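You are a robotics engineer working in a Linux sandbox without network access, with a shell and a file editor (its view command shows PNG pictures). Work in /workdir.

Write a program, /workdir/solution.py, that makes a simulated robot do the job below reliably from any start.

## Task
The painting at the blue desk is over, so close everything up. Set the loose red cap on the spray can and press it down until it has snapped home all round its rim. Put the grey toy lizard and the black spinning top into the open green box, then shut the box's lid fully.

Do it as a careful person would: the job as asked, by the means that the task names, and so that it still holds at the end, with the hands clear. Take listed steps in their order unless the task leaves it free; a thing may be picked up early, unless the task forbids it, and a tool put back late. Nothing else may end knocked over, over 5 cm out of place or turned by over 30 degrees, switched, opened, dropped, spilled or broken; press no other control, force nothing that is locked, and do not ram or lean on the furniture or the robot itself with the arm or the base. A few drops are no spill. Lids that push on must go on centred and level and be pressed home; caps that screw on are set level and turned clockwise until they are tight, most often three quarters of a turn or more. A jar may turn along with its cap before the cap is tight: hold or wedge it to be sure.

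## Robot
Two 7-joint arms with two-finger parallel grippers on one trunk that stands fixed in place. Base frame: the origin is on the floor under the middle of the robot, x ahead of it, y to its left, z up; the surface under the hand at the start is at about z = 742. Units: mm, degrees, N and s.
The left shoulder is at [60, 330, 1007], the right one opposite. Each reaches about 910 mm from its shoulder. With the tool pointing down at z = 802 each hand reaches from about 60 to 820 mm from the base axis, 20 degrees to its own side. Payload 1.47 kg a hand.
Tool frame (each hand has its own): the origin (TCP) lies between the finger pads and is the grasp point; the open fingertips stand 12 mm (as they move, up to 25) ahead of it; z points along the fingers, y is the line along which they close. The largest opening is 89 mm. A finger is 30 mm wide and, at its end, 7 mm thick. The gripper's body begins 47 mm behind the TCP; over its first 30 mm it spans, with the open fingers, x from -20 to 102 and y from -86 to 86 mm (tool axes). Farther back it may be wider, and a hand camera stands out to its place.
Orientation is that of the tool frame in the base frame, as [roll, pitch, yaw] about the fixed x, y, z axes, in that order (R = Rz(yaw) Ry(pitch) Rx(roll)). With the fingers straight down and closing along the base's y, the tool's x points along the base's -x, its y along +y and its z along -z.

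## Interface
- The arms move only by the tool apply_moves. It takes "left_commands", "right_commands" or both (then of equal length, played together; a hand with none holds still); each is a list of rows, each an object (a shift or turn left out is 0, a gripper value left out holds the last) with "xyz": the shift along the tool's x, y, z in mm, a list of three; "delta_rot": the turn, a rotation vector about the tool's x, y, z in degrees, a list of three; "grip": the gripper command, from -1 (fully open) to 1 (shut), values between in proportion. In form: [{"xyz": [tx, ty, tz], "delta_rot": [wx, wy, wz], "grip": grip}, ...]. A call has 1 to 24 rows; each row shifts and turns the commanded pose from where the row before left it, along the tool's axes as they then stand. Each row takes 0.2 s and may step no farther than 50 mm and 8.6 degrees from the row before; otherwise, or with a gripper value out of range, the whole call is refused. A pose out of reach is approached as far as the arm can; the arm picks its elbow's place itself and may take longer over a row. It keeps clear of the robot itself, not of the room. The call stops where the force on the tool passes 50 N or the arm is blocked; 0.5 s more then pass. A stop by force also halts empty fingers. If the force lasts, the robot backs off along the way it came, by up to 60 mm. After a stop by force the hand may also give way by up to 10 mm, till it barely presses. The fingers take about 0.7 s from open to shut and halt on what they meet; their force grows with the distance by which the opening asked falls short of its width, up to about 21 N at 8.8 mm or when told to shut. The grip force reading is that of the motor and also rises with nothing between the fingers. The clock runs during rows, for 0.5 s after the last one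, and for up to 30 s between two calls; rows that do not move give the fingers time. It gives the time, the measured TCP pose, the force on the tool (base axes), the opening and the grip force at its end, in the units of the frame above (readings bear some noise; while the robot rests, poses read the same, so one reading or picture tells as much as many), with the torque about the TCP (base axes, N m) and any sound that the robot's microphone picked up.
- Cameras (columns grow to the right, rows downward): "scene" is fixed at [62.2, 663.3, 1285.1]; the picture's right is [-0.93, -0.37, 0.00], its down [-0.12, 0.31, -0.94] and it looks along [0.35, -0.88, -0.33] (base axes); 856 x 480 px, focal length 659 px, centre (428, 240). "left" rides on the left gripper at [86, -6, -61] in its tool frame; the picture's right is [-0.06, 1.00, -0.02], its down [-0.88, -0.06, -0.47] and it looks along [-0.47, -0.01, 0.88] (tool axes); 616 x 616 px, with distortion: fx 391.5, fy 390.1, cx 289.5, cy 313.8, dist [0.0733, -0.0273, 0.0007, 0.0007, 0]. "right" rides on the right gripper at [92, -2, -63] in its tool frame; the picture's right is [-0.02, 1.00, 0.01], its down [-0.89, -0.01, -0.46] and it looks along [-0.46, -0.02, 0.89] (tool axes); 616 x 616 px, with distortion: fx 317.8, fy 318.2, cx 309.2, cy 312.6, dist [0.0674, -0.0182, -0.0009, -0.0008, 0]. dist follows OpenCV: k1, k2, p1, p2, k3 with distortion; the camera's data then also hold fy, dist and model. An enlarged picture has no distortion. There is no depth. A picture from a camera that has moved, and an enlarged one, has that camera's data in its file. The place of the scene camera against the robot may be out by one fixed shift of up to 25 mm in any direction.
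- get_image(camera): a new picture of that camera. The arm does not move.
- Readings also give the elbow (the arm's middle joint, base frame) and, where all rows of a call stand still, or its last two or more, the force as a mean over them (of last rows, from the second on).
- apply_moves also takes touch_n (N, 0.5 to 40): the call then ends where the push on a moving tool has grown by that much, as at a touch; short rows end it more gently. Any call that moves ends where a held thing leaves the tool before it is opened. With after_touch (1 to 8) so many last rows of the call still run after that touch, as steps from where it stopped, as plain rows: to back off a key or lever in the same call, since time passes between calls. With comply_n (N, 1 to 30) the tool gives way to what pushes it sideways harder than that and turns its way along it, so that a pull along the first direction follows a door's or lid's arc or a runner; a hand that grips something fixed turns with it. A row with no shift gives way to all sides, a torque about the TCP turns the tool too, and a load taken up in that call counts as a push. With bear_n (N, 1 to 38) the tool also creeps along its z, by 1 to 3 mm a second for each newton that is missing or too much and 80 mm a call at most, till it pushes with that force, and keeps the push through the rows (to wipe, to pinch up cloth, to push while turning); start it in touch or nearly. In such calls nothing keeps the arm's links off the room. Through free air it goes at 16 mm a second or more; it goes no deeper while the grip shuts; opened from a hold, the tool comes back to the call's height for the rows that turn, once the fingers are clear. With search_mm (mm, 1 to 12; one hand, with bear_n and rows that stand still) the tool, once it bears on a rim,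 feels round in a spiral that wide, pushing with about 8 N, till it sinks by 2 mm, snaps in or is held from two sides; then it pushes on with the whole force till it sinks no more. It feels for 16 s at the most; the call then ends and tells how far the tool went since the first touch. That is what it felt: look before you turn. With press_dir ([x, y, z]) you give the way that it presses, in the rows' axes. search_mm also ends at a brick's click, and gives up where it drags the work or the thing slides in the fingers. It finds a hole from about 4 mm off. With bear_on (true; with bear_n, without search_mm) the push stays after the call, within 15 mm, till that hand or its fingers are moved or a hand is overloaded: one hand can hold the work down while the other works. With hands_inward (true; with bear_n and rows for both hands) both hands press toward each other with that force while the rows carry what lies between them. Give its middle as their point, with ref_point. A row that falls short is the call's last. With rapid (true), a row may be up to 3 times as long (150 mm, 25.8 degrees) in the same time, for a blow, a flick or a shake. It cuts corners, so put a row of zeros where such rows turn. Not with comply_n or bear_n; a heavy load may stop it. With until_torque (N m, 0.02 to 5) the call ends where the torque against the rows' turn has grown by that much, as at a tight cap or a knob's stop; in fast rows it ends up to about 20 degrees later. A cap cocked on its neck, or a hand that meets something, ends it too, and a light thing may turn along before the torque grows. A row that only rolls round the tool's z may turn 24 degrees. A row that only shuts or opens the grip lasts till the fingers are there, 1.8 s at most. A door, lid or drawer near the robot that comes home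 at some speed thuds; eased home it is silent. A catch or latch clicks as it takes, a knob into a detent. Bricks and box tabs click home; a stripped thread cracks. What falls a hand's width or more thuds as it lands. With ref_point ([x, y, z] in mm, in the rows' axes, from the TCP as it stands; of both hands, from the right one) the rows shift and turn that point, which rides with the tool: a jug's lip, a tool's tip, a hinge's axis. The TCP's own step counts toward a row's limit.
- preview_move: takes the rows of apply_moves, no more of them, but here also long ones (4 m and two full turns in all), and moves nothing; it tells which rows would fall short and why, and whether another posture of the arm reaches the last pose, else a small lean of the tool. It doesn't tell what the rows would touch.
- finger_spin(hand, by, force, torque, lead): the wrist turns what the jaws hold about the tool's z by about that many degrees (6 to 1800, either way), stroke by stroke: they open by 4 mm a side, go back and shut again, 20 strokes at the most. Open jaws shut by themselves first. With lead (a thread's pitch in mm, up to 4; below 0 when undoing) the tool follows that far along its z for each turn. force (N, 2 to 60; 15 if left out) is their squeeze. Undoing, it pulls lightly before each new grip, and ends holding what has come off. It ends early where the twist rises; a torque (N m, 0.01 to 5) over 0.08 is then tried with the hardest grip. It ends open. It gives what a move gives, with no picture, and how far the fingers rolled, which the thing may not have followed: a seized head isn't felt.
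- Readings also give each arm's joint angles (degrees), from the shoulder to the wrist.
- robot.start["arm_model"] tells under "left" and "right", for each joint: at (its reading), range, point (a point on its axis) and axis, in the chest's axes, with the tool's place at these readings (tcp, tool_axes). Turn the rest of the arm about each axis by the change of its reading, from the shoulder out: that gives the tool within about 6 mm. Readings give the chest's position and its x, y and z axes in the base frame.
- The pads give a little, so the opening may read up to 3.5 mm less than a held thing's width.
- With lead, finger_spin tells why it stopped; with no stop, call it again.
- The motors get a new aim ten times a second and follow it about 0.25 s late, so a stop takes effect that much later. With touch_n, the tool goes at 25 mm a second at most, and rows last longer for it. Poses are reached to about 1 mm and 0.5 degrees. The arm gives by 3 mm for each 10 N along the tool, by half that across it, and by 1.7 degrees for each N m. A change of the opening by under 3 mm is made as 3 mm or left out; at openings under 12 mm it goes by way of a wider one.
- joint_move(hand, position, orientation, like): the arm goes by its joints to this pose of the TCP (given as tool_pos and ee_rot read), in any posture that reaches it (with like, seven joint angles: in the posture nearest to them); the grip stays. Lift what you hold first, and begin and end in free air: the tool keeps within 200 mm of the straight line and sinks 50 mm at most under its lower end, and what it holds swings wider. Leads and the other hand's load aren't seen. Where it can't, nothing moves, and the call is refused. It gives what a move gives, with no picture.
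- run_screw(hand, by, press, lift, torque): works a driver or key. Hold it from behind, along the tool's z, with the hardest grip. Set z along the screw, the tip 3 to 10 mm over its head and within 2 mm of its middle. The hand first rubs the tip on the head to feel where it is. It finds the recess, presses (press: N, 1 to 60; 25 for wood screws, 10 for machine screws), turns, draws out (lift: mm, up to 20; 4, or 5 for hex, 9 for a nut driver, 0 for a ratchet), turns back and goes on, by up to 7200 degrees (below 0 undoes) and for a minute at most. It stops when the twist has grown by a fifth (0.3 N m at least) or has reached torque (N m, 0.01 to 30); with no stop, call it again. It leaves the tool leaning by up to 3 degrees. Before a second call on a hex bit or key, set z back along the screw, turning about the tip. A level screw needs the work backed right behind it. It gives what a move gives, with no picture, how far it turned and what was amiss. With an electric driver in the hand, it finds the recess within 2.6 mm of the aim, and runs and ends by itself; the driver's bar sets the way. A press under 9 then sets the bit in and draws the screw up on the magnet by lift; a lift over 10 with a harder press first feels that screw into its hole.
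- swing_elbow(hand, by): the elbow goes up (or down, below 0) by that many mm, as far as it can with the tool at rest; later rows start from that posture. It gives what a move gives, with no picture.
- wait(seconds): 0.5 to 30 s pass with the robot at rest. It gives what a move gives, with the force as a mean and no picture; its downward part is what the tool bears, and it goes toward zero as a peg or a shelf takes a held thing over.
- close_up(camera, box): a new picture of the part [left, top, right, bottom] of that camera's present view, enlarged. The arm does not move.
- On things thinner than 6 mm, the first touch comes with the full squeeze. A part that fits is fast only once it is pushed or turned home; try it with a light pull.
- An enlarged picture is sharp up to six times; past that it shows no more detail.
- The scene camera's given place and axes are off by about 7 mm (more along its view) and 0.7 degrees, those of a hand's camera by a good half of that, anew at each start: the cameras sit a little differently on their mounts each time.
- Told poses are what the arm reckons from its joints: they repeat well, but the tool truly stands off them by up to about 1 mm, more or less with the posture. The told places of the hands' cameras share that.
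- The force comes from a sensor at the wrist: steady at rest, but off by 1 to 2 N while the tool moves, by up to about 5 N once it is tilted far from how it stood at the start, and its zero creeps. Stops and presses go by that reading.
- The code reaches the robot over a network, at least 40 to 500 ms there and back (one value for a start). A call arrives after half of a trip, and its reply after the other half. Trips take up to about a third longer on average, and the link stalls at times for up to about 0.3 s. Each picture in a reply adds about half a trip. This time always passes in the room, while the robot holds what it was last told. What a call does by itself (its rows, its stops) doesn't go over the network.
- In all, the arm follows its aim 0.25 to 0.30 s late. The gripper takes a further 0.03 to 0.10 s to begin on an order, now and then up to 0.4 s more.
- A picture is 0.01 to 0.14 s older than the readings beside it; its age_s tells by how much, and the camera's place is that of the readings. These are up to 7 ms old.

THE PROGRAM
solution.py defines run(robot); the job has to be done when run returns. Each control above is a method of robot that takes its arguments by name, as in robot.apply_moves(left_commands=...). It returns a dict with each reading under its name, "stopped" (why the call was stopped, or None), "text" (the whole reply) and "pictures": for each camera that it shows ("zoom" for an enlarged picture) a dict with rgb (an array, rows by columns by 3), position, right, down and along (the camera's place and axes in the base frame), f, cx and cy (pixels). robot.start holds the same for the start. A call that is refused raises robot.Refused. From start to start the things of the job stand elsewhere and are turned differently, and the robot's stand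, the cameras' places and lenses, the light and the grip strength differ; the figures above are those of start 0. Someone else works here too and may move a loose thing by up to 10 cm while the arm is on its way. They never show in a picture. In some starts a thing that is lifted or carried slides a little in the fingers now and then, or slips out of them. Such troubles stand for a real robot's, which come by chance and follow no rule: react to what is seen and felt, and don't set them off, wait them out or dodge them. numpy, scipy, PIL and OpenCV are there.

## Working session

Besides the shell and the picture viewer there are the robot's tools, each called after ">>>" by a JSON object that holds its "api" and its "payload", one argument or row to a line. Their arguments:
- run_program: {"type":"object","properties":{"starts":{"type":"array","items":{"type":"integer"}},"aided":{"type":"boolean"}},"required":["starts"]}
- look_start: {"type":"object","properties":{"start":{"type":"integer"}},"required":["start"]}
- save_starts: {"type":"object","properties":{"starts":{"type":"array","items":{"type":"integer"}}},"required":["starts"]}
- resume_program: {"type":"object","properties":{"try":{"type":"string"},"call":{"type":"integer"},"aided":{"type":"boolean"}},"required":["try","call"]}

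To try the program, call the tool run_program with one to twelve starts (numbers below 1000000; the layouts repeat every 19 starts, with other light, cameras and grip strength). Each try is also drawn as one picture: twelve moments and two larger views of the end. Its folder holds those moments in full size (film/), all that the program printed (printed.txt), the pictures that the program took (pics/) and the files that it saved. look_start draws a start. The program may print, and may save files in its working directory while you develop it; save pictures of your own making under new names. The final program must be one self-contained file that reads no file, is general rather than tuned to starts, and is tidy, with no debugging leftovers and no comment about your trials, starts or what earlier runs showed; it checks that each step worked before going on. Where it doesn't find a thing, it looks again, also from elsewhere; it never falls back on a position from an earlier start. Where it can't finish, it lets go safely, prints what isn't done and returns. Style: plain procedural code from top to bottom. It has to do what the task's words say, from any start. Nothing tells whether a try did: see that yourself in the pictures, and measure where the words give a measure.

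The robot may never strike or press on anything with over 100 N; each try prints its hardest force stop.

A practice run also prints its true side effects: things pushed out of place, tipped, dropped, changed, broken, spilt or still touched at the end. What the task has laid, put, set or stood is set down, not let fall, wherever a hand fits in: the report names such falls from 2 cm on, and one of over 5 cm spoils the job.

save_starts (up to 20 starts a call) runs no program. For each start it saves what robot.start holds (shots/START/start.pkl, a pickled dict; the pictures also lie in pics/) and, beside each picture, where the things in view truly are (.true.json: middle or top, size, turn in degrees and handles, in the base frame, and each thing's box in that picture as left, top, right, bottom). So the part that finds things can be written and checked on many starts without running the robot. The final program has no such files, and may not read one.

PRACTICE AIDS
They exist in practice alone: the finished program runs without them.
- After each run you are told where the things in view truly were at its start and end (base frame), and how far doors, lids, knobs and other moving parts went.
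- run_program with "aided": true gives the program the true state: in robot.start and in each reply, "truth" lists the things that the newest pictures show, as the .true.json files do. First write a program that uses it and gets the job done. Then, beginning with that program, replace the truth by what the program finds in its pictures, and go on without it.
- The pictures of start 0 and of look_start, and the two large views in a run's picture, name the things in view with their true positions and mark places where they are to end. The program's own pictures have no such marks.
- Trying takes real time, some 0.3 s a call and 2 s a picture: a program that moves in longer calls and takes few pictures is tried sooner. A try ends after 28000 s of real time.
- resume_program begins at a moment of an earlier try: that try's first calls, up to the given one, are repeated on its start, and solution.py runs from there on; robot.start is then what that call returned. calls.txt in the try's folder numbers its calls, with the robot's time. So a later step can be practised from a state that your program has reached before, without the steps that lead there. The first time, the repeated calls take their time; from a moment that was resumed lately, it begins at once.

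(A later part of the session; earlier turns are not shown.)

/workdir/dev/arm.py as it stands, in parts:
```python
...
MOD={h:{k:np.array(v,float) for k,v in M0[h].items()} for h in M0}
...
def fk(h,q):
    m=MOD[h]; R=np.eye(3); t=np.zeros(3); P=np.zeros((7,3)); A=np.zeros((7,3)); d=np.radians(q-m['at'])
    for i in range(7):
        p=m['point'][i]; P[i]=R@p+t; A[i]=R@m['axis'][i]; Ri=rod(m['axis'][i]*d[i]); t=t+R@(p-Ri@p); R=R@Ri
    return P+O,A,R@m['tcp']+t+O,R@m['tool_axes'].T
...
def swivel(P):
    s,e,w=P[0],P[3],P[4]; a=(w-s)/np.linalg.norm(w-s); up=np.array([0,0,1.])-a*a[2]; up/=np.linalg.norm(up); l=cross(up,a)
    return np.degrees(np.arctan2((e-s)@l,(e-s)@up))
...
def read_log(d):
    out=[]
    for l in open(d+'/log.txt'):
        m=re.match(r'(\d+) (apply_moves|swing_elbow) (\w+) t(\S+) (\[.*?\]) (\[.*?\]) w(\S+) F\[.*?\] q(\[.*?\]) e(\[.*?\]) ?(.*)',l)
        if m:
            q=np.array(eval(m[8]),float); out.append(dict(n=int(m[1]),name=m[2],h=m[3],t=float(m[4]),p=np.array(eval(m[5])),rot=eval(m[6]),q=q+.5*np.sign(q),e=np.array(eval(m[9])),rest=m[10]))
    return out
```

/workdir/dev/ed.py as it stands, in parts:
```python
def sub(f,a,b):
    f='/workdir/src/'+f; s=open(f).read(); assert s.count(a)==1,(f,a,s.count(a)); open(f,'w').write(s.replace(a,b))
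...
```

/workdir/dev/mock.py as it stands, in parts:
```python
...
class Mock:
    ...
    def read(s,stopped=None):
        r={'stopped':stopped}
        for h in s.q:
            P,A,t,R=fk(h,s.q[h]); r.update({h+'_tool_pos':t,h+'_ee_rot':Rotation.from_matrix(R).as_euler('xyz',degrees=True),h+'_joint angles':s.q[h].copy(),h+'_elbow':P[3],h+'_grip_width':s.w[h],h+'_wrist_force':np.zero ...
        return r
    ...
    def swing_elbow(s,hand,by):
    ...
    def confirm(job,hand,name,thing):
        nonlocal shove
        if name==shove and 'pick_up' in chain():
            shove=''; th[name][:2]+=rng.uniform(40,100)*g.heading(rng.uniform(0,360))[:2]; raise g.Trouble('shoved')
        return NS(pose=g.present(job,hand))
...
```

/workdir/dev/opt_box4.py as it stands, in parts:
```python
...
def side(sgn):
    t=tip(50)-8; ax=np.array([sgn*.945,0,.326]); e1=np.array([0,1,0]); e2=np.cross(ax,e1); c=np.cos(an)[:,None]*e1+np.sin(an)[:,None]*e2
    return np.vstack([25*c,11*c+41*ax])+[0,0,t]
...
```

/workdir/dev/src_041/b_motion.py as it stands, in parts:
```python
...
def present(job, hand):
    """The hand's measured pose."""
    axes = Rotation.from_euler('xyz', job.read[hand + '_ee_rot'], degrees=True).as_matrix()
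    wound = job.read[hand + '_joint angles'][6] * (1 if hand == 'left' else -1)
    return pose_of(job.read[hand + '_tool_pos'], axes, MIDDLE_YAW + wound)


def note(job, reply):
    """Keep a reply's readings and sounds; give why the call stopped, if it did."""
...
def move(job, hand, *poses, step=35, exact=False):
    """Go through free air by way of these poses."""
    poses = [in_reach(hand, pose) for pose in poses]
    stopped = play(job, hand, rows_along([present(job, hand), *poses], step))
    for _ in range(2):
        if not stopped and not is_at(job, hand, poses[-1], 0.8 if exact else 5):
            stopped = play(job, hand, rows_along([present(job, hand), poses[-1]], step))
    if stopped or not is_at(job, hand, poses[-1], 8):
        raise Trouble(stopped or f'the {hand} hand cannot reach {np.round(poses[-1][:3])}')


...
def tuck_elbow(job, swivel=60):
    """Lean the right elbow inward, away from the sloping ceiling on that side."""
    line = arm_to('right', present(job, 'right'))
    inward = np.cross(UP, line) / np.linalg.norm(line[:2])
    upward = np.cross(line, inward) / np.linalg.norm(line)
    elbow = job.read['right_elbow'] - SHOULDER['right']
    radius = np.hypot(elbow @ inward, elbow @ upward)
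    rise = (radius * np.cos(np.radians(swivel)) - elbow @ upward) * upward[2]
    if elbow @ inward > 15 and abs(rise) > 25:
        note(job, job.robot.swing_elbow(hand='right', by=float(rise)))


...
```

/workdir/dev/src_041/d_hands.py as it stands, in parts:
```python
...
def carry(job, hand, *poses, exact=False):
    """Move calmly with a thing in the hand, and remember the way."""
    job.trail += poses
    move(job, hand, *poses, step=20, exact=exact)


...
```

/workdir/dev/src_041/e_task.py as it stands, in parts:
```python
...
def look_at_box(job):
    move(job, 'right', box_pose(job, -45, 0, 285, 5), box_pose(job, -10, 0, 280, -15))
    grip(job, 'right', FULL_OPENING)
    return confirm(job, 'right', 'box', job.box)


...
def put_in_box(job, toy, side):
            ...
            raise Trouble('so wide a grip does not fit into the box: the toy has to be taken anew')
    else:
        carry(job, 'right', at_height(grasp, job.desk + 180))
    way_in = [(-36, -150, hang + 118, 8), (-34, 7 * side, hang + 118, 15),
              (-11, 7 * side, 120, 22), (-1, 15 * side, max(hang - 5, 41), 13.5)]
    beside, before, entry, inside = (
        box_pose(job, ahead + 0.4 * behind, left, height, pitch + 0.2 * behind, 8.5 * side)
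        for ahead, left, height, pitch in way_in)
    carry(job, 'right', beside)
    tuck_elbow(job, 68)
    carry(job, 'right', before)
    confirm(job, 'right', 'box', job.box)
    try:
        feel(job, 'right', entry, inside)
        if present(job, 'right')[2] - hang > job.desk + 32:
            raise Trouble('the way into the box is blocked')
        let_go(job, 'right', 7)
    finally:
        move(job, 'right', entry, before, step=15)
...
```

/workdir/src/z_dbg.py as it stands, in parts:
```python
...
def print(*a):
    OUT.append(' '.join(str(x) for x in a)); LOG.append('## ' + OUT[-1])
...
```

```bash
cd /workdir && for r in 042 043 044; do echo == $r; cat runs/${r}_start75/printed.txt | cut -c1-400 | head -30; done; cat dev/arm.py; cd dev; export OMP_NUM_THREADS=1; python mock.py one 23 | grep -n "put_in_box\|look_at_box" | cut -c1-200
```

```text
== 042
start [ 330.4 -301.6  926.9   -9.5   -7.9   21.7] [-59.3, -90.1, 55.8, 156.9, 55.9, 90.6, 118.3] [-51.9, -56.1, 1036.1]
[-67.0, 431.1, 1256.0] [33.1, -42.7, -17.1, 132.3, -11.7, 89.5, -129.5]
["right hand out of reach, approached as far as the arm can: row 1 (row 1: the arm would meet the robot's body; short by 8.0 mm and 0.0 degrees)", "right joints allow a turn about the tool's z of: [10.0, 0.0]"]
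[ 345. -169.  928.  -10.  -14.   21.] right hand would fall short: row 2, 3, 4, 5, 6, 7 (row 2: the arm would meet the robot's body; short by 18.0 mm and 1.0 degrees; another posture of the arm reaches the last pose)
== 043
[238 -98 953] [-120 -107   44  146   65  132   53] []
[194 -69 954] [-110 -107   42  145   63  132   63] []
[213 -82 946] [-116 -110   30  138   59  145   63] []
[231 -94 950] [-122 -110   21  131   57  155   62] []
[ 263 -119  953] [-132 -110   10  123   53  168   56] []
[173 -57 974] [-109 -105   19  122   63  156   85] ['right hand out of reach, approached as far as the arm can: row 1']
[140 -45 971] [-102 -106   19  118   75  157  103] ['right hand out of reach, approached as far as the arm can: row 1']
[-102 -130 1156] [-41 -65  52 119  51 102 145] ['right hand out of reach, approached as far as the arm can: row 1']
[243 -95 991] [-124 -102   18  109   86  161   95] ['right hand out of reach, approached as far as the arm can: row 1']
[ 300 -159  964] [-140 -107   22  112   96  159   87] []
== 044
335 -370 [111 -41 956] [ -91 -106   52  152   63  111   75] False
335 -335 [ 56 -36 958] [ -81 -105   52  153   63  108   84] False
340 -300 [ -96  -96 1106] [-47 -76  52 158  47  75 110] True
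300 -300 [-105  -91 1071] [-47 -84  49 160  45  86 108] True
300 -250 [-115  -88 1019] [-45 -93  53 157  52  94 112] True
345 -250 [-101  -91 1082] [-47 -80  57 154  52  81 116] True
345 -210 [ -87  -96 1117] [-48 -73  60 145  49  84 121] True
345 -170 [-133 -118 1087] [-38 -78  62 148  53  78 130] True
300 -170 [-170 -147 1058] [-29 -85  58 153  51  83 134] True
300 -110 [-169 -170 1110] [-25 -73  63 146  48  77 146] True
345 -110 [-132 -142 1134] [-34 -68  66 141  48  72 143] True
345 -110 [ -69  -83 1110] [-52 -73  67 130  53  95 132] True
345 -60 [-120 -145 1156] [-34 -62  71 135  45  70 151] True
345 -60 [ 25 -37 964] [ -75 -104   53  117   74  132  123] False
import numpy as np,pickle,glob,re,cv2
np.set_printoptions(precision=1,suppress=True,linewidth=200)
M0=pickle.load(open('/workdir/shots/0/start.pkl','rb'))['arm_model']
MOD={h:{k:np.array(v,float) for k,v in M0[h].items()} for h in M0}
for h in MOD: MOD[h]['axis']/=np.linalg.norm(MOD[h]['axis'],axis=1,keepdims=True)
O=np.array([0,0,1007.])
def rod(v): return cv2.Rodrigues(v)[0]
def fk(h,q):
    m=MOD[h]; R=np.eye(3); t=np.zeros(3); P=np.zeros((7,3)); A=np.zeros((7,3)); d=np.radians(q-m['at'])
    for i in range(7):
        p=m['point'][i]; P[i]=R@p+t; A[i]=R@m['axis'][i]; Ri=rod(m['axis'][i]*d[i]); t=t+R@(p-Ri@p); R=R@Ri
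    return P+O,A,R@m['tcp']+t+O,R@m['tool_axes'].T
def cross(a,b): return np.stack([a[...,1]*b[...,2]-a[...,2]*b[...,1],a[...,2]*b[...,0]-a[...,0]*b[...,2],a[...,0]*b[...,1]-a[...,1]*b[...,0]],-1)
def swivel(P):
    s,e,w=P[0],P[3],P[4]; a=(w-s)/np.linalg.norm(w-s); up=np.array([0,0,1.])-a*a[2]; up/=np.linalg.norm(up); l=cross(up,a)
    return np.degrees(np.arctan2((e-s)@l,(e-s)@up))
def step(h,q,p,R,w=np.ones(7),pull=None):
    P,A,tc,Q=fk(h,q); J=np.r_[cross(A,tc-P).T/300,A.T]; e=np.r_[(p-tc)/300,cv2.Rodrigues(R@Q.T)[0][:,0]]
    z=np.zeros(7) if pull is None else np.radians(pull)
    return q+np.degrees(z+w*(J.T@np.linalg.solve((J*w)@J.T+1e-5*np.eye(6),e-J@z)))
def read_log(d):
    out=[]
    for l in open(d+'/log.txt'):
        m=re.match(r'(\d+) (apply_moves|swing_elbow) (\w+) t(\S+) (\[.*?\]) (\[.*?\]) w(\S+) F\[.*?\] q(\[.*?\]) e(\[.*?\]) ?(.*)',l)
        if m:
            q=np.array(eval(m[8]),float); out.append(dict(n=int(m[1]),name=m[2],h=m[3],t=float(m[4]),p=np.array(eval(m[5])),rot=eval(m[6]),q=q+.5*np.sign(q),e=np.array(eval(m[9])),rest=m[10]))
    return out
74:right look_at_box:175<stow:266 [ 373 -180 1029] [-67 -49  60 117  41 107 151] [106  11 141 165  58]
75:right look_at_box:176<stow:266 [ 373 -180 1029] [-67 -49  60 117  41 107 151] 0
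94:right put_in_box:238<stow:275 [ 402 -373  809] [-89 -52  81 152  74  62  76] [209  40 155 153  52]
95:right put_in_box:251<stow:275 [ 305 -316  892] [-57 -79  49 167  59  86 121] [ 53  40 194 193  71]
96:right swing tuck_elbow:178<put_in_box:252<stow:275 [ 305 -316  892] [-63 -86  51 166  63  93 117] [ 15  40 195 193  81]
97:right put_in_box:253<stow:275 [ 352 -166  892] [-46 -98  65 157  81  93 146] [  0  14 207 205 100]
98:right put_in_box:256<stow:275 [ 386 -168  790] [-50 -99  88 156 102  86 143] [ -2   8 300 294  99]
99:right let_go:162<put_in_box:259<stow:275 [ 386 -168  791] [-50 -99  88 156 102  86 143] 0
100:right put_in_box:261<stow:275 [ 352 -166  892] [-46 -98  65 157  81  93 146] [  3  11 289 288 100]
101:right look_at_box:175<stow:276 [ 373 -180 1030] [-76 -61  58 115  47 116 143] [  4  18 147 168  74]
102:right look_at_box:176<stow:276 [ 373 -180 1029] [-76 -61  58 115  47 116 143] 0
108:right look_at_box:175<stow:266 [ 373 -180 1029] [-68 -49  60 117  41 107 151] [104  11 141 165  59]
109:right look_at_box:176<stow:266 [ 373 -180 1029] [-68 -49  60 117  41 107 151] 0
128:right put_in_box:238<stow:275 [ 402 -373  840] [-87 -57  74 151  71  70  78] [186  40 197 200  58]
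129:right put_in_box:251<stow:275 [ 305 -316  923] [-57 -90  53 159  51  91 128] [  1  26 211 196  90]
130:right swing tuck_elbow:178<put_in_box:252<stow:275 [ 305 -316  923] [-49 -81  51 160  45  82 134] [ 58  39 211 199  77]
131:right put_in_box:253<stow:275 [ 348 -180  923] [-44 -85  64 147  57  84 154] [ 49  24 221 211  89]
132:right put_in_box:256<stow:275 [ 377 -197  800] [-50 -85  87 150  78  73 149] [ 10   4 302 301  85]
133:right let_go:162<put_in_box:259<stow:275 [ 377 -197  800] [-50 -85  87 150  78  73 149] 0
134:right put_in_box:261<stow:275 [ 348 -180  923] [-44 -85  64 147  56  84 154] [ 16   8 291 291  88]
135:right look_at_box:175<stow:276 [ 373 -180 1030] [-67 -49  60 117  40 106 152] [ 58  12 141 167  58]
136:right look_at_box:176<stow:276 [ 373 -180 1030] [-67 -49  60 117  40 106 152] 0
147:right look_at_box:175<shut_lid:299 [ 373 -180 1030] [-62 -42  59 118  36 102 156] [125  40 137 167  49]
148:right look_at_box:176<shut_lid:299 [ 373 -180 1030] [-62 -42  59 118  36 102 156] 0
```

```bash
cd /workdir/dev && export OMP_NUM_THREADS=1 && cat > t_elb.py <<'E'
import glob,re,numpy as np
from arm import *
E=[]
for d in sorted(glob.glob('/workdir/runs/0[2-4]*')):
    try: L=read_log(d)
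    except Exception as e: continue
    for l in L:
        if l['h']=='right' and l['e'][1]>-130 and l['e'][2]<1100: E.append((d[-11:],l['n'],l['e'],l['p'],l['q'],l['rest'][:50]))
print(len(E))
k=lambda e:np.linalg.norm([e[0]+60,e[1],max(e[2]-980,0)])-80
for x in sorted(E,key=lambda x:k(x[2]))[:40]: print(x[0],x[1],x[2],int(k(x[2])),np.int32(x[3]),np.int32(x[4]),x[5])
print(MOD['right']['range'])
E
python t_elb.py
```

```text
160
021_start20 97 [ 14 -37 987] 3 [358 -67 958] [ -73 -100   52  123   76  127  102]   | lid: 357 -68 943 t1 y-4
021_start20 94 [ 17 -37 979] 5 [357 -68 957] [ -73 -101   51  124   77  128  102]   | lid: 357 -69 942 t0 y-4
021_start20 100 [ 17 -43 939] 8 [357 -67 917] [ -73 -109   54  127   83  129  103]  
021_start20 105 [ 17 -43 937] 8 [358 -67 915] [ -73 -109   54  127   83  129  103]   | lid: 358 -69 902 t0 y-4 | spray can: 358 -69 8
021_start20 106 [ 17 -43 939] 8 [358 -68 915] [ -73 -109   54  127   83  130  103]   | lid: 357 -69 902 t0 y-4 | spray can: 357 -69 8
021_start20 98 [ 18 -43 941] 9 [357 -67 918] [ -73 -109   54  127   83  130  103] stopped in row 19 (right hand): the forc  | lid: 3
021_start20 99 [ 18 -43 941] 9 [357 -67 918] [ -73 -109   54  127   83  130  103]  
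023_start26 96 [  22  -34 1001] 11 [ 329   58 1002] [-75 -98  44 104  87 136 122]   | lid: 329 59 985 t6 y94
021_start20 104 [ 20 -44 930] 11 [358 -68 915] [ -73 -111   53  128   84  131  103]  
021_start20 103 [ 20 -45 931] 11 [358 -68 916] [ -73 -110   53  128   84  131  103]  snap | lid: 357 -69 902 t0 y-4
021_start20 102 [ 22 -44 933] 13 [358 -67 917] [ -74 -110   53  127   84  131  102]   | lid: 357 -68 903 t0 y-4
021_start20 101 [ 23 -44 933] 13 [358 -67 917] [ -74 -110   53  127   84  131  103]  
034_start58 291 [ -39  -54 1057] 16 [ 403 -197  889] [-60 -83  67 153  85  88 109]   | grey: 400 -199 862 t19 y-145
023_start26 135 [ 29 -33 999] 16 [ 329   58 1029] [-77 -99  38 102  87 137 122]  
023_start26 132 [ 31 -36 971] 17 [ 329   58 1003] [ -78 -105   38  105   91  138  123]   | lid: 331 59 987 t1 y94
023_start26 133 [ 31 -36 971] 17 [ 329   58 1003] [ -78 -105   37  105   91  138  123]   | lid: 330 59 922 t0 y97
023_start26 97 [ 31 -39 945] 19 [329  58 985] [ -78 -110   37  110   94  138  124]   | lid: 330 60 968 t2 y94
023_start26 101 [ 28 -48 916] 20 [329  58 944] [ -77 -115   39  113   98  138  125]   | lid: 331 59 927 t1 y94
023_start26 102 [ 28 -48 916] 20 [329  58 943] [ -77 -115   39  113   98  138  125]  
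023_start26 103 [ 28 -48 916] 20 [329  58 943] [ -77 -115   39  113   98  138  125]  
023_start26 104 [ 28 -48 916] 20 [329  58 943] [ -77 -115   39  113   98  138  125]  
023_start26 105 [ 28 -48 916] 20 [329  58 943] [ -77 -115   39  113   98  138  125]  
023_start26 106 [ 28 -48 916] 20 [329  58 943] [ -77 -115   39  113   98  138  125]  
023_start26 107 [ 28 -48 916] 20 [329  58 943] [ -77 -115   39  113   98  138  125]  
023_start26 108 [ 28 -48 916] 20 [329  58 943] [ -77 -115   39  113   98  138  125]  
023_start26 109 [ 28 -48 916] 20 [329  58 943] [ -77 -115   39  113   98  138  125]  
023_start26 110 [ 28 -48 916] 20 [329  58 943] [ -77 -115   39  113   98  138  125]  
023_start26 111 [ 28 -48 916] 20 [329  58 943] [ -77 -115   39  113   98  138  125]  
023_start26 112 [ 28 -48 916] 20 [329  58 943] [ -77 -115   39  113   98  138  125]  
023_start26 113 [ 28 -48 916] 20 [329  58 943] [ -77 -115   39  113   98  138  125]  
023_start26 114 [ 28 -48 916] 20 [329  58 943] [ -77 -115   39  113   98  138  125]  
023_start26 115 [ 28 -48 916] 20 [329  58 943] [ -77 -115   39  113   98  138  125]  
023_start26 116 [ 28 -48 916] 20 [329  58 943] [ -77 -115   39  113   98  138  125]  
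023_start26 117 [ 28 -48 916] 20 [329  58 943] [ -77 -115   39  113   98  138  125]  
023_start26 118 [ 28 -48 916] 20 [329  58 943] [ -77 -115   39  113   98  138  125]  
023_start26 119 [ 28 -48 916] 20 [329  58 943] [ -77 -115   39  113   98  138  125]  
023_start26 120 [ 28 -48 916] 20 [329  58 943] [ -77 -115   39  113   98  138  125]  
023_start26 121 [ 28 -48 916] 20 [329  58 943] [ -77 -115   39  113   98  138  125]  
023_start26 122 [ 28 -48 916] 20 [329  58 943] [ -77 -115   39  113   98  138  125]  
023_start26 123 [ 28 -48 916] 20 [329  58 943] [ -77 -115   39  113   98  138  125]  
[[-175.  175.]
 [-116.  118.]
 [-175.  175.]
 [  -3.  181.]
 [-175.  175.]
 [ -95.  178.]
 [-175.  175.]]
```

```bash
cd /workdir/dev && export OMP_NUM_THREADS=1 && cat > t_elb.py <<'E'
import glob,re,numpy as np
from arm import *
E=[]
for d in sorted(glob.glob('/workdir/runs/0[2-4]*')):
    try: L=read_log(d)
    except Exception as e: continue
    for l in L:
        if l['h']=='right' and l['e'][1]>-130 and l['e'][2]<1100 and l['e'][0]<0: E.append((d[-11:],l['n'],l['e'],l['p'],l['q'],l['rest'][:50]))
k=lambda e:np.linalg.norm([e[0]+60,e[1],max(e[2]-980,0)])-80
for x in sorted(E,key=lambda x:k(x[2]))[:14]: print(x[0],x[1],x[2],int(k(x[2])),np.int32(x[3]),np.int32(x[4]))
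print()
for d in sorted(glob.glob('/workdir/runs/034*'))[:6]:
    L=[l for l in read_log(d) if l['h']=='right']
    for i,l in enumerate(L):
        if l['name']=='swing_elbow' and 870<l['p'][2]<940 and l['p'][0]<400 and l['p'][1]>-370:
            print(d[-11:])
            for m in L[i-1:i+4]: print('  ',m['n'],m['name'][:5],np.int32(m['p']),m['e'],np.int32(m['q']),int(swivel(fk('right',m['q'])[0])))
E
python t_elb.py | head -75
```

```text
034_start58 291 [ -39  -54 1057] 16 [ 403 -197  889] [-60 -83  67 153  85  88 109]
022_start27 290 [ -42  -59 1080] 37 [301 176 941] [-59 -78  74  93  76 102 144]
022_start27 291 [ -42  -59 1080] 37 [301 176 941] [-59 -78  74  93  76 102 144]
022_start27 292 [ -43  -61 1080] 38 [301 176 941] [-59 -78  74  93  76 102 144]
022_start27 294 [ -43  -61 1080] 38 [302 176 941] [-58 -78  74  93  76 102 144]
022_start27 293 [ -42  -60 1081] 38 [302 177 941] [-59 -78  74  93  76 102 144]
022_start27 295 [ -44  -62 1086] 43 [302 176 940] [-58 -77  75  93  75 101 144]
022_start27 296 [ -44  -62 1086] 43 [302 176 940] [-58 -77  75  93  75 101 144]
022_start27 297 [ -43  -63 1087] 45 [302 176 940] [-58 -76  75  93  75 101 144]
022_start27 298 [ -43  -63 1087] 45 [302 176 940] [-58 -76  75  93  75 101 144]
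030_start46 2 [  -2  -48 1082] 46 [ 271 -170 1105] [-71 -83  31 121  45 131  85]
022_start27 285 [ -37  -61 1094] 51 [303 175 982] [-60 -76  70  90  74 105 144]
022_start27 288 [ -31  -62 1098] 56 [302 176 983] [-60 -75  70  89  74 106 144]
022_start27 289 [ -29  -61 1099] 57 [302 176 983] [-61 -75  71  88  74 106 145]

034_start61
   233 apply [ 322 -309  898] [ -82  -90 1111] [-51 -76  48 167  60  78 120] 66
   234 swing [ 322 -309  898] [ -82  -90 1111] [-51 -76  48 167  60  78 120] 66
   235 apply [ 354 -165  898] [-145 -118 1049] [-36 -85  66 160  76  75 145] 84
   236 apply [ 354 -165 1041] [-116 -109 1100] [-44 -79  43 143  55  87 147] 86
   237 apply [ 349 -169 1054] [ -64 -151 1211] [-44 -53  47 126  35  95 110] 59
034_start62
   286 apply [ 305 -260  916] [-117  -99 1070] [-43 -83  56 157  49  86 142] 83
   287 swing [ 306 -259  916] [-126 -117 1098] [-39 -77  55 158  45  81 145] 75
   288 apply [ 344 -122  916] [-129 -132 1125] [-36 -70  69 143  49  73 167] 73
   291 apply [ 369 -133  828] [-102 -120 1142] [-40 -63  86 148  59  53 167] 64
   292 apply [ 372 -136  800] [ -77 -107 1149] [-46 -60  92 146  62  51 164] 60
```

```bash
cd /workdir/dev && export OMP_NUM_THREADS=1 && rm -rf src_x && cp -r ../src src_x && python - <<'E'
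import re
p='src_x/b_motion.py'; s=open(p).read()
s=s.replace("""    if elbow @ inward > 15 and abs(rise) > 25:""","""    rise = max(rise, float(__import__('os').environ['FL']) - job.read['right_elbow'][2])
    if elbow @ inward > 15 and abs(rise) > float(__import__('os').environ['DB']):""")
open(p,'w').write(s)
p='src_x/e_task.py'; s=open(p).read()
s=s.replace("""    tuck_elbow(job, 68)
    carry(job, 'right', before)""","""    tuck_elbow(job, float(__import__('os').environ['T1']))
    carry(job, 'right', before); T2 = float(__import__('os').environ['T2']); T2 and tuck_elbow(job, T2)""")
open(p,'w').write(s)
E
for cfg in "1100 15 68 0" "1100 15 68 80" "1115 15 65 75" "0 15 58 0"; do set -- $cfg; echo "== $cfg"; FL=$1 DB=$2 T1=$3 T2=$4 H=r python mock.py 0 100 src_x 2>&1 | grep "put_in_box:25\|put_in_box:26\|look_at\|reach\|Not done" | cut -c1-200; done
```

```text
== 1100 15 68 0
r | look_at_box:175<stow:276 | trunk 20 (#79, 1/100)
r | put_in_box:251<stow:275 | q2 0 (#83, 1/100) | trunk -25 (#22, 24/100) | -swivel -120 (#83, 2/100)
r | put_in_box:253<stow:275 | trunk 12 (#79, 7/100)
r | put_in_box:256<stow:275 | trunk -11 (#82, 53/100) | box 1 (#83, 14/100)
r | put_in_box:261<stow:275 | trunk -9 (#79, 40/100)
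== 1100 15 68 80
r | put_in_box:251<stow:275 | q2 0 (#83, 1/100) | trunk -25 (#22, 24/100) | -swivel -120 (#83, 2/100)
r | put_in_box:253<stow:275 | trunk 12 (#79, 7/100)
r | put_in_box:256<stow:275 | trunk 20 (#12, 1/100) | box 1 (#83, 14/100)
== 1115 15 65 75
r | look_at_box:175<stow:276 | q7 6 (#83, 1/100)
r | put_in_box:251<stow:275 | q2 0 (#83, 1/100) | trunk -25 (#22, 25/100) | -swivel -120 (#83, 2/100)
r | put_in_box:253<stow:275 | q7 4 (#83, 1/100)
r | put_in_box:256<stow:275 | q7 5 (#83, 1/100) | box 1 (#83, 14/100)
r | put_in_box:261<stow:275 | q7 5 (#83, 1/100)
== 0 15 58 0
r | look_at_box:175<stow:276 | q7 5 (#83, 1/100)
r | put_in_box:251<stow:275 | q2 0 (#83, 1/100) | trunk -25 (#83, 25/100) | -swivel -120 (#83, 2/100)
r | put_in_box:253<stow:275 | q7 5 (#83, 2/100)
r | put_in_box:256<stow:275 | q7 5 (#83, 2/100) | trunk 1 (#63, 11/100) | box 1 (#83, 14/100)
r | put_in_box:261<stow:275 | q7 4 (#83, 2/100) | trunk 6 (#63, 8/100)
```

```bash
cd /workdir/dev && export OMP_NUM_THREADS=1 FL=1110 DB=15 T1=66 T2=77; for s in 22 83 12 5 9 40 41 42; do echo "== $s"; python mock.py one $s src_x | grep -B1 -A0 "put_in_box:251" | cut -c1-200; done
```

```text
== 22
right put_in_box:238<stow:275 [ 393 -311  799] [-78 -66  82 155  83  72  84] [116  40 174 173  67]
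right put_in_box:251<stow:275 [ 331 -270  882] [-56 -77  57 162  67  86 112] [ 56  40 181 178  74]
--
right put_in_box:238<stow:275 [ 393 -311  810] [-75 -57  79 155  77  65  86] [154  40 175 174  57]
right put_in_box:251<stow:275 [ 327 -269  893] [-49 -80  61 158  55  81 125] [ 55  35 214 199  79]
--
right put_in_box:245<stow:275 [ 348 -263  920] [-67 -61  59 143  50  92   2] [137   1 140 147  62]
right put_in_box:251<stow:275 [ 336 -270  893] [ -59 -104   63  158   69  100  117] [-25  11 145 149 106]
== 83
right put_in_box:238<stow:275 [ 384 -309  801] [-73 -56  80 157  78  62  86] [158  40 198 197  56]
right put_in_box:251<stow:275 [ 288 -253  884] [-41 -82  52 167  59  87 138] [ 82  40 200 207  75]
--
right put_in_box:238<stow:275 [ 384 -309  832] [-74 -71  74 156  78  79  86] [ 95  40 160 166  71]
right put_in_box:251<stow:275 [ 370 -301  844] [-69 -74  71 157  75  80  94] [ 68  40 223 214  74] the held thing left the tool
--
right put_in_box:245<stow:275 [ 411 -275  922] [-81 -54  69 132  50  89  -5] [181  26 160 176  59]
right put_in_box:251<stow:275 [ 283 -252  895] [ -56 -111   58  157   61  113  132] [-24  12 165 176 115]
--
right put_in_box:245<stow:275 [ 310 -283  922] [-67 -78  51 155  56 101  61] [ 38  40 145 154  78]
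right put_in_box:251<stow:275 [ 283 -252  895] [ -56 -111   58  157   61  113  132] [-25  37 157 160 115]
--
right put_in_box:245<stow:275 [ 340 -288  922] [-66 -58  59 143  43  89 -28] [151   9 159 170  59]
right put_in_box:251<stow:275 [ 292 -254  895] [ -54 -115   59  159   64  112  133] [-25  10 163 176 119]
--
right put_in_box:245<stow:275 [ 354 -305  922] [-69 -71  53 153  59  90  79] [ 86  40 145 142  70]
right put_in_box:251<stow:275 [ 283 -252  895] [ -49 -102   59  158   58  104  136] [ -7  32 160 154 104]
== 12
right put_in_box:238<stow:275 [ 470 -292  803] [-89 -54  91 140  77  62  90] [196  40 149 148  54]
right put_in_box:251<stow:275 [ 420 -253  886] [-68 -58  68 146  67  73 110] [150  40 187 186  59]
--
right put_in_box:238<stow:275 [ 470 -292  834] [-86 -51  85 140  71  62  93] [203  40 188 194  52]
right put_in_box:251<stow:275 [ 420 -253  917] [-63 -67  67 142  56  73 122] [ 97  36 209 193  71]
--
right put_in_box:245<stow:275 [ 484 -239  924] [-93 -53  82 115  51  90  -8] [203   0 158 175  59]
right put_in_box:251<stow:275 [ 463 -244  914] [-85 -66  73 125  60  90  32] [144  14 162 173  73] the held thing left the tool
--
right put_in_box:245<stow:275 [ 419 -273  924] [-78 -58  64 138  59  87  52] [164  40 134 143  61]
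right put_in_box:251<stow:275 [ 425 -253  897] [-68 -84  70 144  69  83 115] [ 25  35 146 148  87]
== 5
right put_in_box:238<stow:275 [ 407 -313  801] [-80 -59  83 152  80  66  84] [153  40 161 156  60]
right put_in_box:251<stow:275 [ 310 -257  884] [-45 -82  55 166  64  85 134] [ 66  40 203 207  76]
--
right put_in_box:238<stow:275 [ 407 -313  832] [-77 -59  76 152  74  68  87] [154  40 209 215  59]
right put_in_box:251<stow:275 [ 310 -257  915] [-47 -87  58 156  52  90 141] [ 36  26 219 211  88]
== 9
right put_in_box:238<stow:275 [ 378 -299  804] [-69 -57  79 158  78  63  88] [149  40 163 161  56]
right put_in_box:251<stow:275 [ 330 -261  887] [-50 -70  54 162  62  80 111] [101  40 200 198  65]
--
right put_in_box:238<stow:275 [ 378 -299  835] [-68 -62  72 157  73  70  90] [124  40 194 195  61]
right put_in_box:251<stow:275 [ 330 -261  918] [-48 -83  57 156  54  84 120] [ 46  37 223 205  83]
== 40
right put_in_box:238<stow:275 [ 408 -277  799] [-73 -53  84 152  78  59  92] [166  40 152 152  54]
right put_in_box:251<stow:275 [ 328 -229  882] [-42 -72  57 163  65  77 132] [108  40 205 206  68]
--
right put_in_box:238<stow:275 [ 408 -277  830] [-71 -59  77 152  75  68  93] [139  40 190 192  60]
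right put_in_box:251<stow:275 [ 328 -229  913] [-46 -82  61 153  54  86 139] [ 54  31 221 209  84]
== 41
right put_in_box:238<stow:275 [ 406 -373  809] [-90 -53  81 151  75  63  76] [209  40 155 153  53]
right put_in_box:251<stow:275 [ 329 -326  892] [-63 -72  52 163  61  83 109] [ 85  40 187 184  66]
--
right put_in_box:238<stow:275 [ 406 -373  840] [-89 -59  75 150  72  72  77] [182  40 199 201  60]
right put_in_box:251<stow:275 [ 329 -326  923] [-62 -86  55 157  54  87 117] [ 12  32 211 190  86]
== 42
right put_in_box:238<stow:275 [ 396 -300  801] [-75 -63  82 154  82  69  86] [126  40 156 146  63]
right put_in_box:251<stow:275 [ 311 -249  884] [-45 -82  55 166  65  86 130] [ 64  40 204 209  76]
--
right put_in_box:238<stow:275 [ 396 -300  832] [-70 -55  74 154  71  64  91] [164  40 194 222  54]
right put_in_box:251<stow:275 [ 311 -249  915] [-43 -83  57 156  51  86 140] [ 62  29 220 215  83]
```

```bash
cd /workdir/dev && export OMP_NUM_THREADS=1 && python - <<'E'
p='src_x/e_task.py'; s=open(p).read()
a=s.index("    carry(job, 'right', beside)"); b=s.index("    confirm(job, 'right', 'box', job.box)\n    try")
s=s[:a]+"""    E = __import__('os').environ
    for pose, swivel in (((present(job, 'right') + beside) / 2, float(E['T0'])), (beside, float(E['T1'])), (before, float(E['T2']))):
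        carry(job, 'right', pose); tuck_elbow(job, swivel)
"""+s[b:]
open(p,'w').write(s)
E
for cfg in "0 15 50 64 76" "0 25 50 62 74" "1110 15 55 66 77"; do set -- $cfg; echo "== $cfg"; FL=$1 DB=$2 T0=$3 T1=$4 T2=$5 H=r python mock.py 0 160 src_x 2>&1 | grep "put_in_box:25\|put_in_box:26\|look_at\|reach\|Not done" | cut -c1-200; done
```

```text
== 0 15 50 64 76
r | put_in_box:253<stow:275 | trunk -20 (#83, 14/160)
r | put_in_box:256<stow:275 | trunk 7 (#79, 6/160) | box 1 (#83, 21/160)
r | put_in_box:261<stow:275 | trunk 7 (#79, 4/160)
== 0 25 50 62 74
r | put_in_box:253<stow:275 | q7 5 (#123, 2/160) | trunk -20 (#83, 4/160)
r | put_in_box:256<stow:275 | q7 5 (#123, 2/160) | trunk 10 (#37, 12/160) | box 1 (#2, 21/160)
r | put_in_box:261<stow:275 | q7 5 (#123, 2/160) | trunk 15 (#37, 8/160)
== 1110 15 55 66 77
r | look_at_box:175<stow:276 | q7 6 (#123, 1/160)
r | put_in_box:253<stow:275 | q7 5 (#123, 2/160) | trunk -21 (#136, 7/160)
r | put_in_box:256<stow:275 | q7 5 (#123, 2/160) | box 1 (#83, 21/160)
r | put_in_box:261<stow:275 | q7 5 (#123, 2/160)
```

```bash
cd /workdir/dev && export OMP_NUM_THREADS=1 && for cfg in "0 15 45 60 72" "0 25 45 60 70" "0 20 40 62 71"; do set -- $cfg; echo "== $cfg"; FL=$1 DB=$2 T0=$3 T1=$4 T2=$5 H=r python mock.py 0 200 src_x 2>&1 | grep "put_in_box:25\|put_in_box:26\|look_at\|reach\|Not done" | cut -c1-200; done
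```

```text
== 0 15 45 60 72
r | look_at_box:175<stow:276 | q7 5 (#83, 3/200)
r | put_in_box:253<stow:275 | q7 4 (#83, 4/200) | trunk -20 (#83, 6/200)
r | put_in_box:256<stow:275 | q7 4 (#83, 4/200) | box 1 (#83, 26/200)
r | put_in_box:261<stow:275 | q7 4 (#83, 4/200)
== 0 25 45 60 70
r | look_at_box:175<stow:276 | q7 4 (#123, 4/200)
r | put_in_box:253<stow:275 | q7 4 (#83, 1/200) | trunk -20 (#83, 6/200)
r | put_in_box:256<stow:275 | q7 3 (#123, 6/200) | box 1 (#2, 26/200)
r | put_in_box:261<stow:275 | q7 2 (#123, 6/200)
r | tuck_elbow:179<put_in_box:253<stow:275 | q7 3 (#123, 5/200)
== 0 20 40 62 71
r | look_at_box:175<stow:276 | q7 4 (#123, 1/200)
r | put_in_box:253<stow:275 | q7 6 (#83, 3/200) | trunk -19 (#83, 5/200)
r | put_in_box:256<stow:275 | q7 3 (#123, 3/200) | box 1 (#143, 26/200)
r | put_in_box:261<stow:275 | q7 3 (#123, 3/200)
r | tuck_elbow:179<put_in_box:253<stow:275 | q7 3 (#123, 1/200)
```

```bash
cd /workdir/dev && python - <<'E'
from ed import *
sub('b_motion',"""0.8 if exact else 5):
            stopped = play""","""0.8 if exact else 5):
            if "robot's body" in job.read['text']:
                note(job, job.robot.swing_elbow(hand=hand, by=60))
            stopped = play""")
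sub('b_motion',"abs(rise) > 25","abs(rise) > 20")
sub('b_motion','''"""Lean the right elbow inward, away from the sloping ceiling on that side."""''','''"""Lean the right elbow inward: away from the sloping ceiling, but still over the trunk."""''')
sub('e_task',"""    carry(job, 'right', beside)
    tuck_elbow(job, 68)
    carry(job, 'right', before)
""","""    for pose, swivel in ((present(job, 'right') + beside) / 2, 42), (beside, 62), (before, 72):
        carry(job, 'right', pose)
        tuck_elbow(job, swivel)
""")
E
sed -i "s/r={'stopped':stopped}/r={'stopped':stopped,'text':''}/" mock.py; cd .. && bash build.sh z_dbg.py && cat dev/sm.py
```

```text
1297 ../solution.py
import sys,glob,re
for d in sorted(glob.glob('/workdir/runs/'+sys.argv[1]+'*')):
    o=[]
    for l in open(d+'/out.txt').read().split('\n'):
        w=l.split()
        if not w: continue
        n=[float(x) for x in re.findall(r'-?\d+\.?\d*',l)]
        if w[0]=='conf': o.append(w[2][:3]+w[-1]+('!' if max(map(abs,n[:3]))>2.2 else ''))
        elif w[0]=='found': o.append('F'+w[1][:3]+str(int(sorted(n[7:])[-2]))+('' if abs(n[3])+abs(n[4])<8 else '(t%d)'%(n[3]**2+n[4]**2)**.5))
        elif w[0]=='grasp': o.append('G(%d,%d y%d l%d w%d)'%(n[0],n[1],n[5],round((n[3]**2+n[4]**2)**.5),n[6]))
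        elif w[0]=='feel':
            if w[1]!='press_cap_home' or not o[-1].startswith(('h','p')): o.append({'press_cap_home':'h'}.get(w[1],'f')+w[2])
        elif w[0]=='press':
            if abs(n[1])>.8 or len(w)>3: o.append('p'+''.join(w[2:]))
        elif w[0]=='lift': o.append('L(%d,%d/%d,%d)'%tuple(n) if any(n) else 'L')
        elif w[0]=='forced': o.append('forced')
        elif w[0]=='covered': o.append('c%d'%n[0])
        elif w[0]=='held': o.append('held(%s)'%' '.join('%g'%x for x in n))
        else: o.append('<<'+(l[:8] if l.startswith(('Done','Not done')) else 'SLIP' if 'has slipped' in l else l.split(': ',1)[-1][:90])+'>>\n  ')
    L=(d.split('/')[-1]+' '+' '.join(o).strip()).split('\n'); last=None; k=0
    for l in L:
        e=l.split('<<')[-1]; k=k+1 if e==last else 0; last=e
        if k<2: print(l)Traceback (most recent call last):
  File "<stdin>", line 2, in <module>
  File "/workdir/dev/ed.py", line 2, in sub
    f='/workdir/src/'+f; s=open(f).read(); assert s.count(a)==1,(f,a,s.count(a)); open(f,'w').write(s.replace(a,b))
                           ~~~~^^^
FileNotFoundError: [Errno 2] No such file or directory: '/workdir/src/b_motion'
```

```bash
cd /workdir/dev && python - <<'E'
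from ed import *
sub('b_motion.py',"""0.8 if exact else 5):
            stopped = play""","""0.8 if exact else 5):
            if "robot's body" in job.read['text']:
                note(job, job.robot.swing_elbow(hand=hand, by=60))
            stopped = play""")
sub('b_motion.py',"abs(rise) > 25","abs(rise) > 20")
sub('b_motion.py','''"""Lean the right elbow inward, away from the sloping ceiling on that side."""''','''"""Lean the right elbow inward: away from the sloping ceiling, but still over the trunk."""''')
sub('e_task.py',"""    carry(job, 'right', beside)
    tuck_elbow(job, 68)
    carry(job, 'right', before)
""","""    for pose, swivel in ((present(job, 'right') + beside) / 2, 42), (beside, 62), (before, 72):
        carry(job, 'right', pose)
        tuck_elbow(job, swivel)
""")
E
cd .. && bash build.sh z_dbg.py; cat src/c_things.py
```

```text
1299 ../solution.py


# ---------------------------------------------------------------- finding the things
# The models of the cap and the can are in units of their diameter, the others in mm.

CAP_TOP = 0.39 * UP  # from its middle
CAN_HEIGHT = 2.7
CAN_SEAT = 2.62 * UP  # from the can's foot to the middle of its cap
AROUND = np.array([heading(angle) for angle in range(0, 360, 10)])
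CAP = np.concatenate([radius * AROUND + height * UP for radius, height in (
    (0.495, 0), (0.487, 0.69), (0.481, 0.72), (0.464, 0.746), (0.438, 0.764), (0.407, 0.77),
    (0.2, 0.78))]) - CAP_TOP
BEADS = np.array([(25.6, -0.5, -2.2, 7.8), (13.6, -3.9, 0.2, 7.9), (3.3, -3.5, -1, 7.3),
                  (-7.1, 0.7, -1.5, 6.2), (-17.7, 3.9, -2.8, 5.8), (-28.8, 3, -3.6, 5.2)])
LEGS = (14.9, -7.1)


def cap_outline(eye):
    rays = CAP - eye
    ahead, *sideways = np.linalg.svd(rays.mean(0)[None])[2]
    flat = rays @ np.transpose(sideways) / (rays @ ahead)[:, None] * np.linalg.norm(eye)
    hull = cv2.convexHull(np.float32(flat), returnPoints=False)[:, 0]
    return np.concatenate([dashed(CAP[a], CAP[b], int(12 * np.linalg.norm(flat[a] - flat[b]) + 0.7))
                           for a, b in zip(hull, np.roll(hull, 1))])


def lizard_outline(eye):
    """The lizard is a row of beads with two rods for legs; its x points to the head."""
    sideways = np.linalg.svd([eye])[2][1:]
    flank = 2.6 * unit(np.cross(eye, [0, 1, 0]))
    circle = ring(1, 0, range(0, 360, 24))[..., :2] @ sideways
    dashes = np.concatenate(
        [centre + radius * circle for *centre, radius in BEADS]
        + [dashed((x, -19, -2), (x, 19, -2), 12) + side * flank for x in LEGS for side in (-1, 1)])
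    apart = np.linalg.norm((dashes[:, :1] - BEADS[:, :3]) @ sideways.T, axis=2)
    return dashes[np.all(apart > BEADS[:, 3] - 0.1, axis=1)]


def can_outline(eye):
    facing = bearing(eye)
    half = np.degrees(np.arccos(min(0.49 / np.hypot(*eye[:2]), 1)))
    dashes = [ring(*at) for at in ((0.475, 2.225), (0.383, 2.355), (0.243, 2.49), (0.125, 2.66))]
    if half > 45:
        front = facing + np.linspace(-half, half, 8)
        dashes += [ring(0.49, height, front) for height in (0.05, 1.98)]
        dashes += [dashed(0.2 * UP, 2 * UP, 12) + 0.49 * heading(side) for side in front[[0, -1]]]
    return np.concatenate(dashes)


def box_outline(eye):
    """The box's x points to its hinge. Its rim slopes down toward the front."""
    outer, inner = (
        np.array([(front, -side, low), (28, -side, 118), (back, -side, 118), (back, side, 118),
                  (28, side, 118), (front, side, low), (front, -side, low)])
        for front, back, side, low in ((-56.2, 51.2, 78.7, 65), (-53.6, 48.7, 75.1, 66.6)))
    dashes = [dashed(rim[k], rim[k + 1], count)
              for rim in (outer, inner) for k, count in enumerate((8, 2, 8, 2, 8, 8))]
    for ends, faces_eye in (([0, 2], eye[1] < -85), ([2, 3], eye[0] > 60),
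                            ([3, 5], eye[1] > 85), ([5, 6], eye[0] < -60)):
        if faces_eye:
            tops, feet = outer[ends], outer[ends] * [1, 1, 0]
            dashes += [dashed(*feet, 10), dashed(tops[0], feet[0], 4), dashed(tops[1], feet[1], 4)]
    return np.concatenate(dashes)


def top_outline(eye):
    """The top is a disc round the origin, with a stem and a small foot below it."""
    facing, side = bearing(eye), 1 if eye[2] > 0 else -1
    under = np.concatenate([ring(11, -39.5, range(0, 360, 45))] + [
        dashed(-10 * UP, -34 * UP, 4) + 4.6 * heading(facing + turn) for turn in (-90, 90)])
    crossing = under[:, 0] + (eye - under[:, 0]) * under[:, 0, 2:] / (under[:, 0, 2:] - eye[2])
    shown = (np.linalg.norm(crossing, axis=1) > 27) | (side < 0)
    return np.r_[ring(24.3, 3.2 * side, range(0, 360, 10)),
                 ring(24.3, -3.2 * side, facing + np.linspace(-75, 75, 12)), under[shown]]


def search_cap(views, desk, mount, fallen):
    """It stands on its rim; once fallen, it may also lie any way up, or hang on the can."""
    low, high = CAN_AREA
    places = lattice([*low, desk + 25], [*high, desk + 170], [8, 8, 145])
    place = most_coloured(views, RED, places, 45 * CAP[::7])
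    guesses = [upright(place, 0, diameter) for diameter in (60, 64, 68, 72)]
    if fallen:
        guesses += [np.r_[place, lean * heading(angle)[:2], 0, 65] for lean, apart
                    in ((18, 60), (36, 30), (90, 15)) for angle in range(0, 360, apart)]
    shifts = lattice([-15, -15, -18], [15, 15, 18], 3)
    cap, shares = seek_outline(views, cap_outline, guesses, shifts,
                               [3, 3, 4, 6 * fallen, 6 * fallen, 0, 3], None if fallen else mount)
    face = placed(cap, np.r_[0.2 * AROUND, 0.35 * AROUND] + CAP_TOP)
    reds = [seen_in(view, cv2.GaussianBlur(view.rgb[..., RED], (0, 0), 1), face) for view in views]
    uneven = np.std(reds, 1) / (np.mean(reds, 1) + 1)
    if lean_of(cap) < 25 and np.median(uneven[np.argsort(shares)[-3:]]) > 0.12:
        cap[3:5] = 180, 0  # that is not its even top but its shaded hollow
        cap, shares = fit_outline(views, cap_outline, cap, [3, 3, 4, 0, 0, 0, 2])
    red = [seen_in(view, coloured(view, RED), placed(cap, 0.7 * CAP)).mean() for view in views]
    return cap, shares * red


def search_can(views, desk, diameter):
    """The red band under the can's dome narrows the search."""
    places = lattice(*np.c_[CAN_AREA, [desk, desk]], 3)
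    score = 0
    for view in views:
        band = places + diameter * (0.5 * unit((view.place - places) * [1, 1, 0]) + 2.1 * UP)
        score = score + seen_in(view, ndimage.maximum_filter(coloured(view, RED), 21), band)
    guesses = [upright(places.mean(0) + rise * UP, 0, diameter) for rise in (-5, 0, 5)]
    shifts = places[score >= score.max() / 3] - places.mean(0)
    return seek_outline(views, can_outline, guesses, shifts, [4, 4, 4, 0, 0, 0, 1])


def search_box(views, desk, mount=None):
    places = lattice([230, -400, desk], [600, 100, desk], 10)
    place = most_coloured(views, GREEN, places, lattice([-45, -75, 10], [45, 75, 70], 30))
    guesses = [upright(place, yaw, 1.01) for yaw in range(-30, 31, 4)]
    shifts = lattice([-36, -36, 0], [36, 36, 0], 3)
    return seek_outline(views, box_outline, guesses, shifts, [4, 4, 1, 0, 0, 3, 0.03], mount)


def search_top(views, low, high, desk, fallen):
    """It stands on its foot; once fallen, it may also lie on its disc or on both its rims."""
    guesses = [upright([0, 0, desk + 44])]
    if fallen:
        guesses += [np.r_[0, 0, desk + 4, 180, 0, 0, 1]]
        guesses += [np.r_[0, 0, desk + 24, 71 * heading(a)[:2], 0, 1] for a in range(0, 360, 15)]
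    return seek_outline(views, top_outline, guesses, lattice([*low, 0], [*high, 0], 4),
                        [4, 4, 3, 6 * fallen, 6 * fallen, 0, 0])


def lizard_stencil(yaw, flip, step):
    """The lizard from above, as plan_of would show it: a row of beads with two pairs of legs."""
    grid = lattice([-48, -48], [48, 48], step)
    along, across = (grid @ np.c_[heading(yaw), flip * heading(yaw + 90)][:2]).T
    beads = [np.hypot(along - x, across - y) - radius for x, y, _, radius in BEADS]
    legs = [np.maximum(np.abs(along - x) - 2.7, np.abs(across) - 19.7) for x in LEGS]
    outside = np.min(beads + legs, 0).reshape(96 // step + 1, -1)
    return np.float32(np.clip(0.5 - outside / 2.5, 0, 1)), np.float32(outside < 7)


def plan_of(view, low, high, height, step):
    """The picture's red light, laid out flat at that height: grey is bright in it, blue is not."""
    points = lattice([*low, height], [*high, height], step)
    points = points.reshape(len(np.unique(points[:, 0])), -1, 3)
    red = cv2.GaussianBlur(np.log(np.float32(view.rgb[..., RED]) + 20), (0, 0), 0.7 * step)
    return cv2.remap(red - red.mean(), np.float32(project(view, points)), None, cv2.INTER_LINEAR)


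def match_lizard(views, low, high, height, step, turns):
    """The place and turn at which the stencil correlates best with the views."""
    plans = [plan_of(view, np.subtract(low, 48), np.add(high, 48), height, step) for view in views]
    best = (-1, None, None)
    for yaw, flip in turns:
        body, near = lizard_stencil(yaw, flip, step)
        near /= near.sum()
        body = (body - body[near > 0].mean()) / body[near > 0].std() * near
        scores = []
        for plan in plans:
            alike, mean, square = (cv2.matchTemplate(*pair, cv2.TM_CCORR)
                                   for pair in ((plan, body), (plan, near), (plan ** 2, near)))
            scores.append(alike / np.sqrt(np.abs(square - mean ** 2) + 0.003))
        total = np.sum(np.maximum(scores, 0) ** 6, 0)
        row, column = np.unravel_index(total.argmax(), total.shape)
        if total.max() > best[0]:
            place = np.r_[np.add(low, step * np.array([row, column])), height]
            lizard = np.r_[place, 90 * (1 - flip) * heading(yaw)[:2], yaw, 1]
            best = total.max(), lizard, np.array(scores)[:, row, column]
    return best[1:]


def search_lizard(views, low, high, height):
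    """It lies on its belly or on its back. The black one is darker than the desk: no match."""
    rough, _ = match_lizard(views, low, high, height, 2, product(range(0, 360, 10), (1, -1)))
    turns = product(rough[5] + np.r_[-10:11:2, 170:191:2], (1, -1))
    return match_lizard(views, rough[:2] - 12, rough[:2] + 12, height, 1, turns)


def past_fingers(view):
    """The part of a picture that the hand's wide open fingers leave free."""
    tips = [(15, 0, 16), (-15, -41, 12), (-15, 41, 12), (0, 0, -35)]
    (_, high), (left, _), (right, _), (_, low) = np.int32(
        project(view, view.pose[:3] + tips @ axes_of(view.pose).T))
    free = np.ones(view.rgb.shape[:2], bool)
    free[high:, :left] = free[high:, right:] = free[low:] = False
    return free


def blue_desk(view):
    """Where a picture shows the desk or the cap, by their colours. Thin dark leads are left out."""
    red, green, blue = cv2.split(np.log(cv2.GaussianBlur(np.float32(view.rgb), (0, 0), 1.5) + 15))
    grey, desk = np.percentile(blue - red, [35, 85])
    bare = (blue - red > 0.65 * grey + 0.35 * desk) & (green - red < 0.45)
    bare &= green > np.median(green[bare]) - 0.7
    bare |= ndimage.maximum_filter(coloured(view, RED), 13)
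    patches = ndimage.label(ndimage.binary_opening(bare & past_fingers(view), np.ones((5, 5))))[0]
    bare = (patches > 0) & (np.bincount(patches.ravel())[patches] > np.sum(patches > 0) / 6)
    light = np.log(cv2.GaussianBlur(np.float32(view.rgb.mean(2)), (0, 0), 0.8) + 10)
    return bare & ~ndimage.maximum_filter(ndimage.black_tophat(light, 11) > 0.24, 6)


def even_desk(view):
    """Where a picture shows the desk, as a wide area without edges, whatever a lamp's tint."""
    shade = cv2.GaussianBlur(np.log(np.float32(view.rgb) + 20), (0, 0), 1.2)
    steep = np.linalg.norm(np.gradient(shade, axis=(0, 1)), axis=(0, 3))
    steep /= np.percentile(steep, 30)
    even = ~ndimage.binary_propagation(steep > 8, mask=steep > 3.2) & past_fingers(view)
    patches, count = ndimage.label(ndimage.minimum_filter(even, 5))
    red, green, blue = (ndimage.mean(part, patches, range(count + 1)) for part in cv2.split(shade))
    sizes = np.bincount(patches[patches > 0]) * (blue > np.maximum(red, green) + 0.1)
    sizes *= green > np.median(shade[..., GREEN]) - 0.2
    return ndimage.maximum_filter((sizes > sizes.max() / 8)[patches], 9)


def silhouette(view, name, thing):
    outline = project(view, placed(thing, OUTLINES[name](relative(thing, view.place))[:, 0]))
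    shape = cv2.fillConvexPoly(np.zeros(view.rgb.shape[:2]), cv2.convexHull(np.int32(outline)), 1)
    return ndimage.maximum_filter(shape, 11) > 0


def cap_is_crossed(view, cap):
    """Whether something, such as a lead, runs right across the cap and cuts its red in two."""
    patches, _ = ndimage.label(coloured(view, RED) & silhouette(view, 'cap', cap))
    sizes = np.bincount(patches[patches > 0], minlength=1)
    return sizes.max() < 0.88 * sizes.sum()


def hidden(views, bare, points):
    """The points that things may fill, as no view looks through them onto a bare part of it."""
    return np.all([seen_in(view, part, points) == 0 for view, part in zip(views, bare)], 0)


def floor_covered(view, box):
    """The area in square cm over which grey things hide the box's green floor."""
    red, green, blue = cv2.split(cv2.GaussianBlur(np.float32(view.rgb), (0, 0), 1))
    greenness = (green - (red + blue) / 2) / (green + 10)
    floor = seen_in(view, greenness, placed(box, lattice([-48, -70, 6], [44, 70, 6], 1)))
    return np.sum(floor < 0.5 * np.percentile(floor, 70)) / 100


OUTLINES = {'cap': cap_outline, 'can': can_outline, 'box': box_outline,
            'lizard': lizard_outline, 'top': top_outline}
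```

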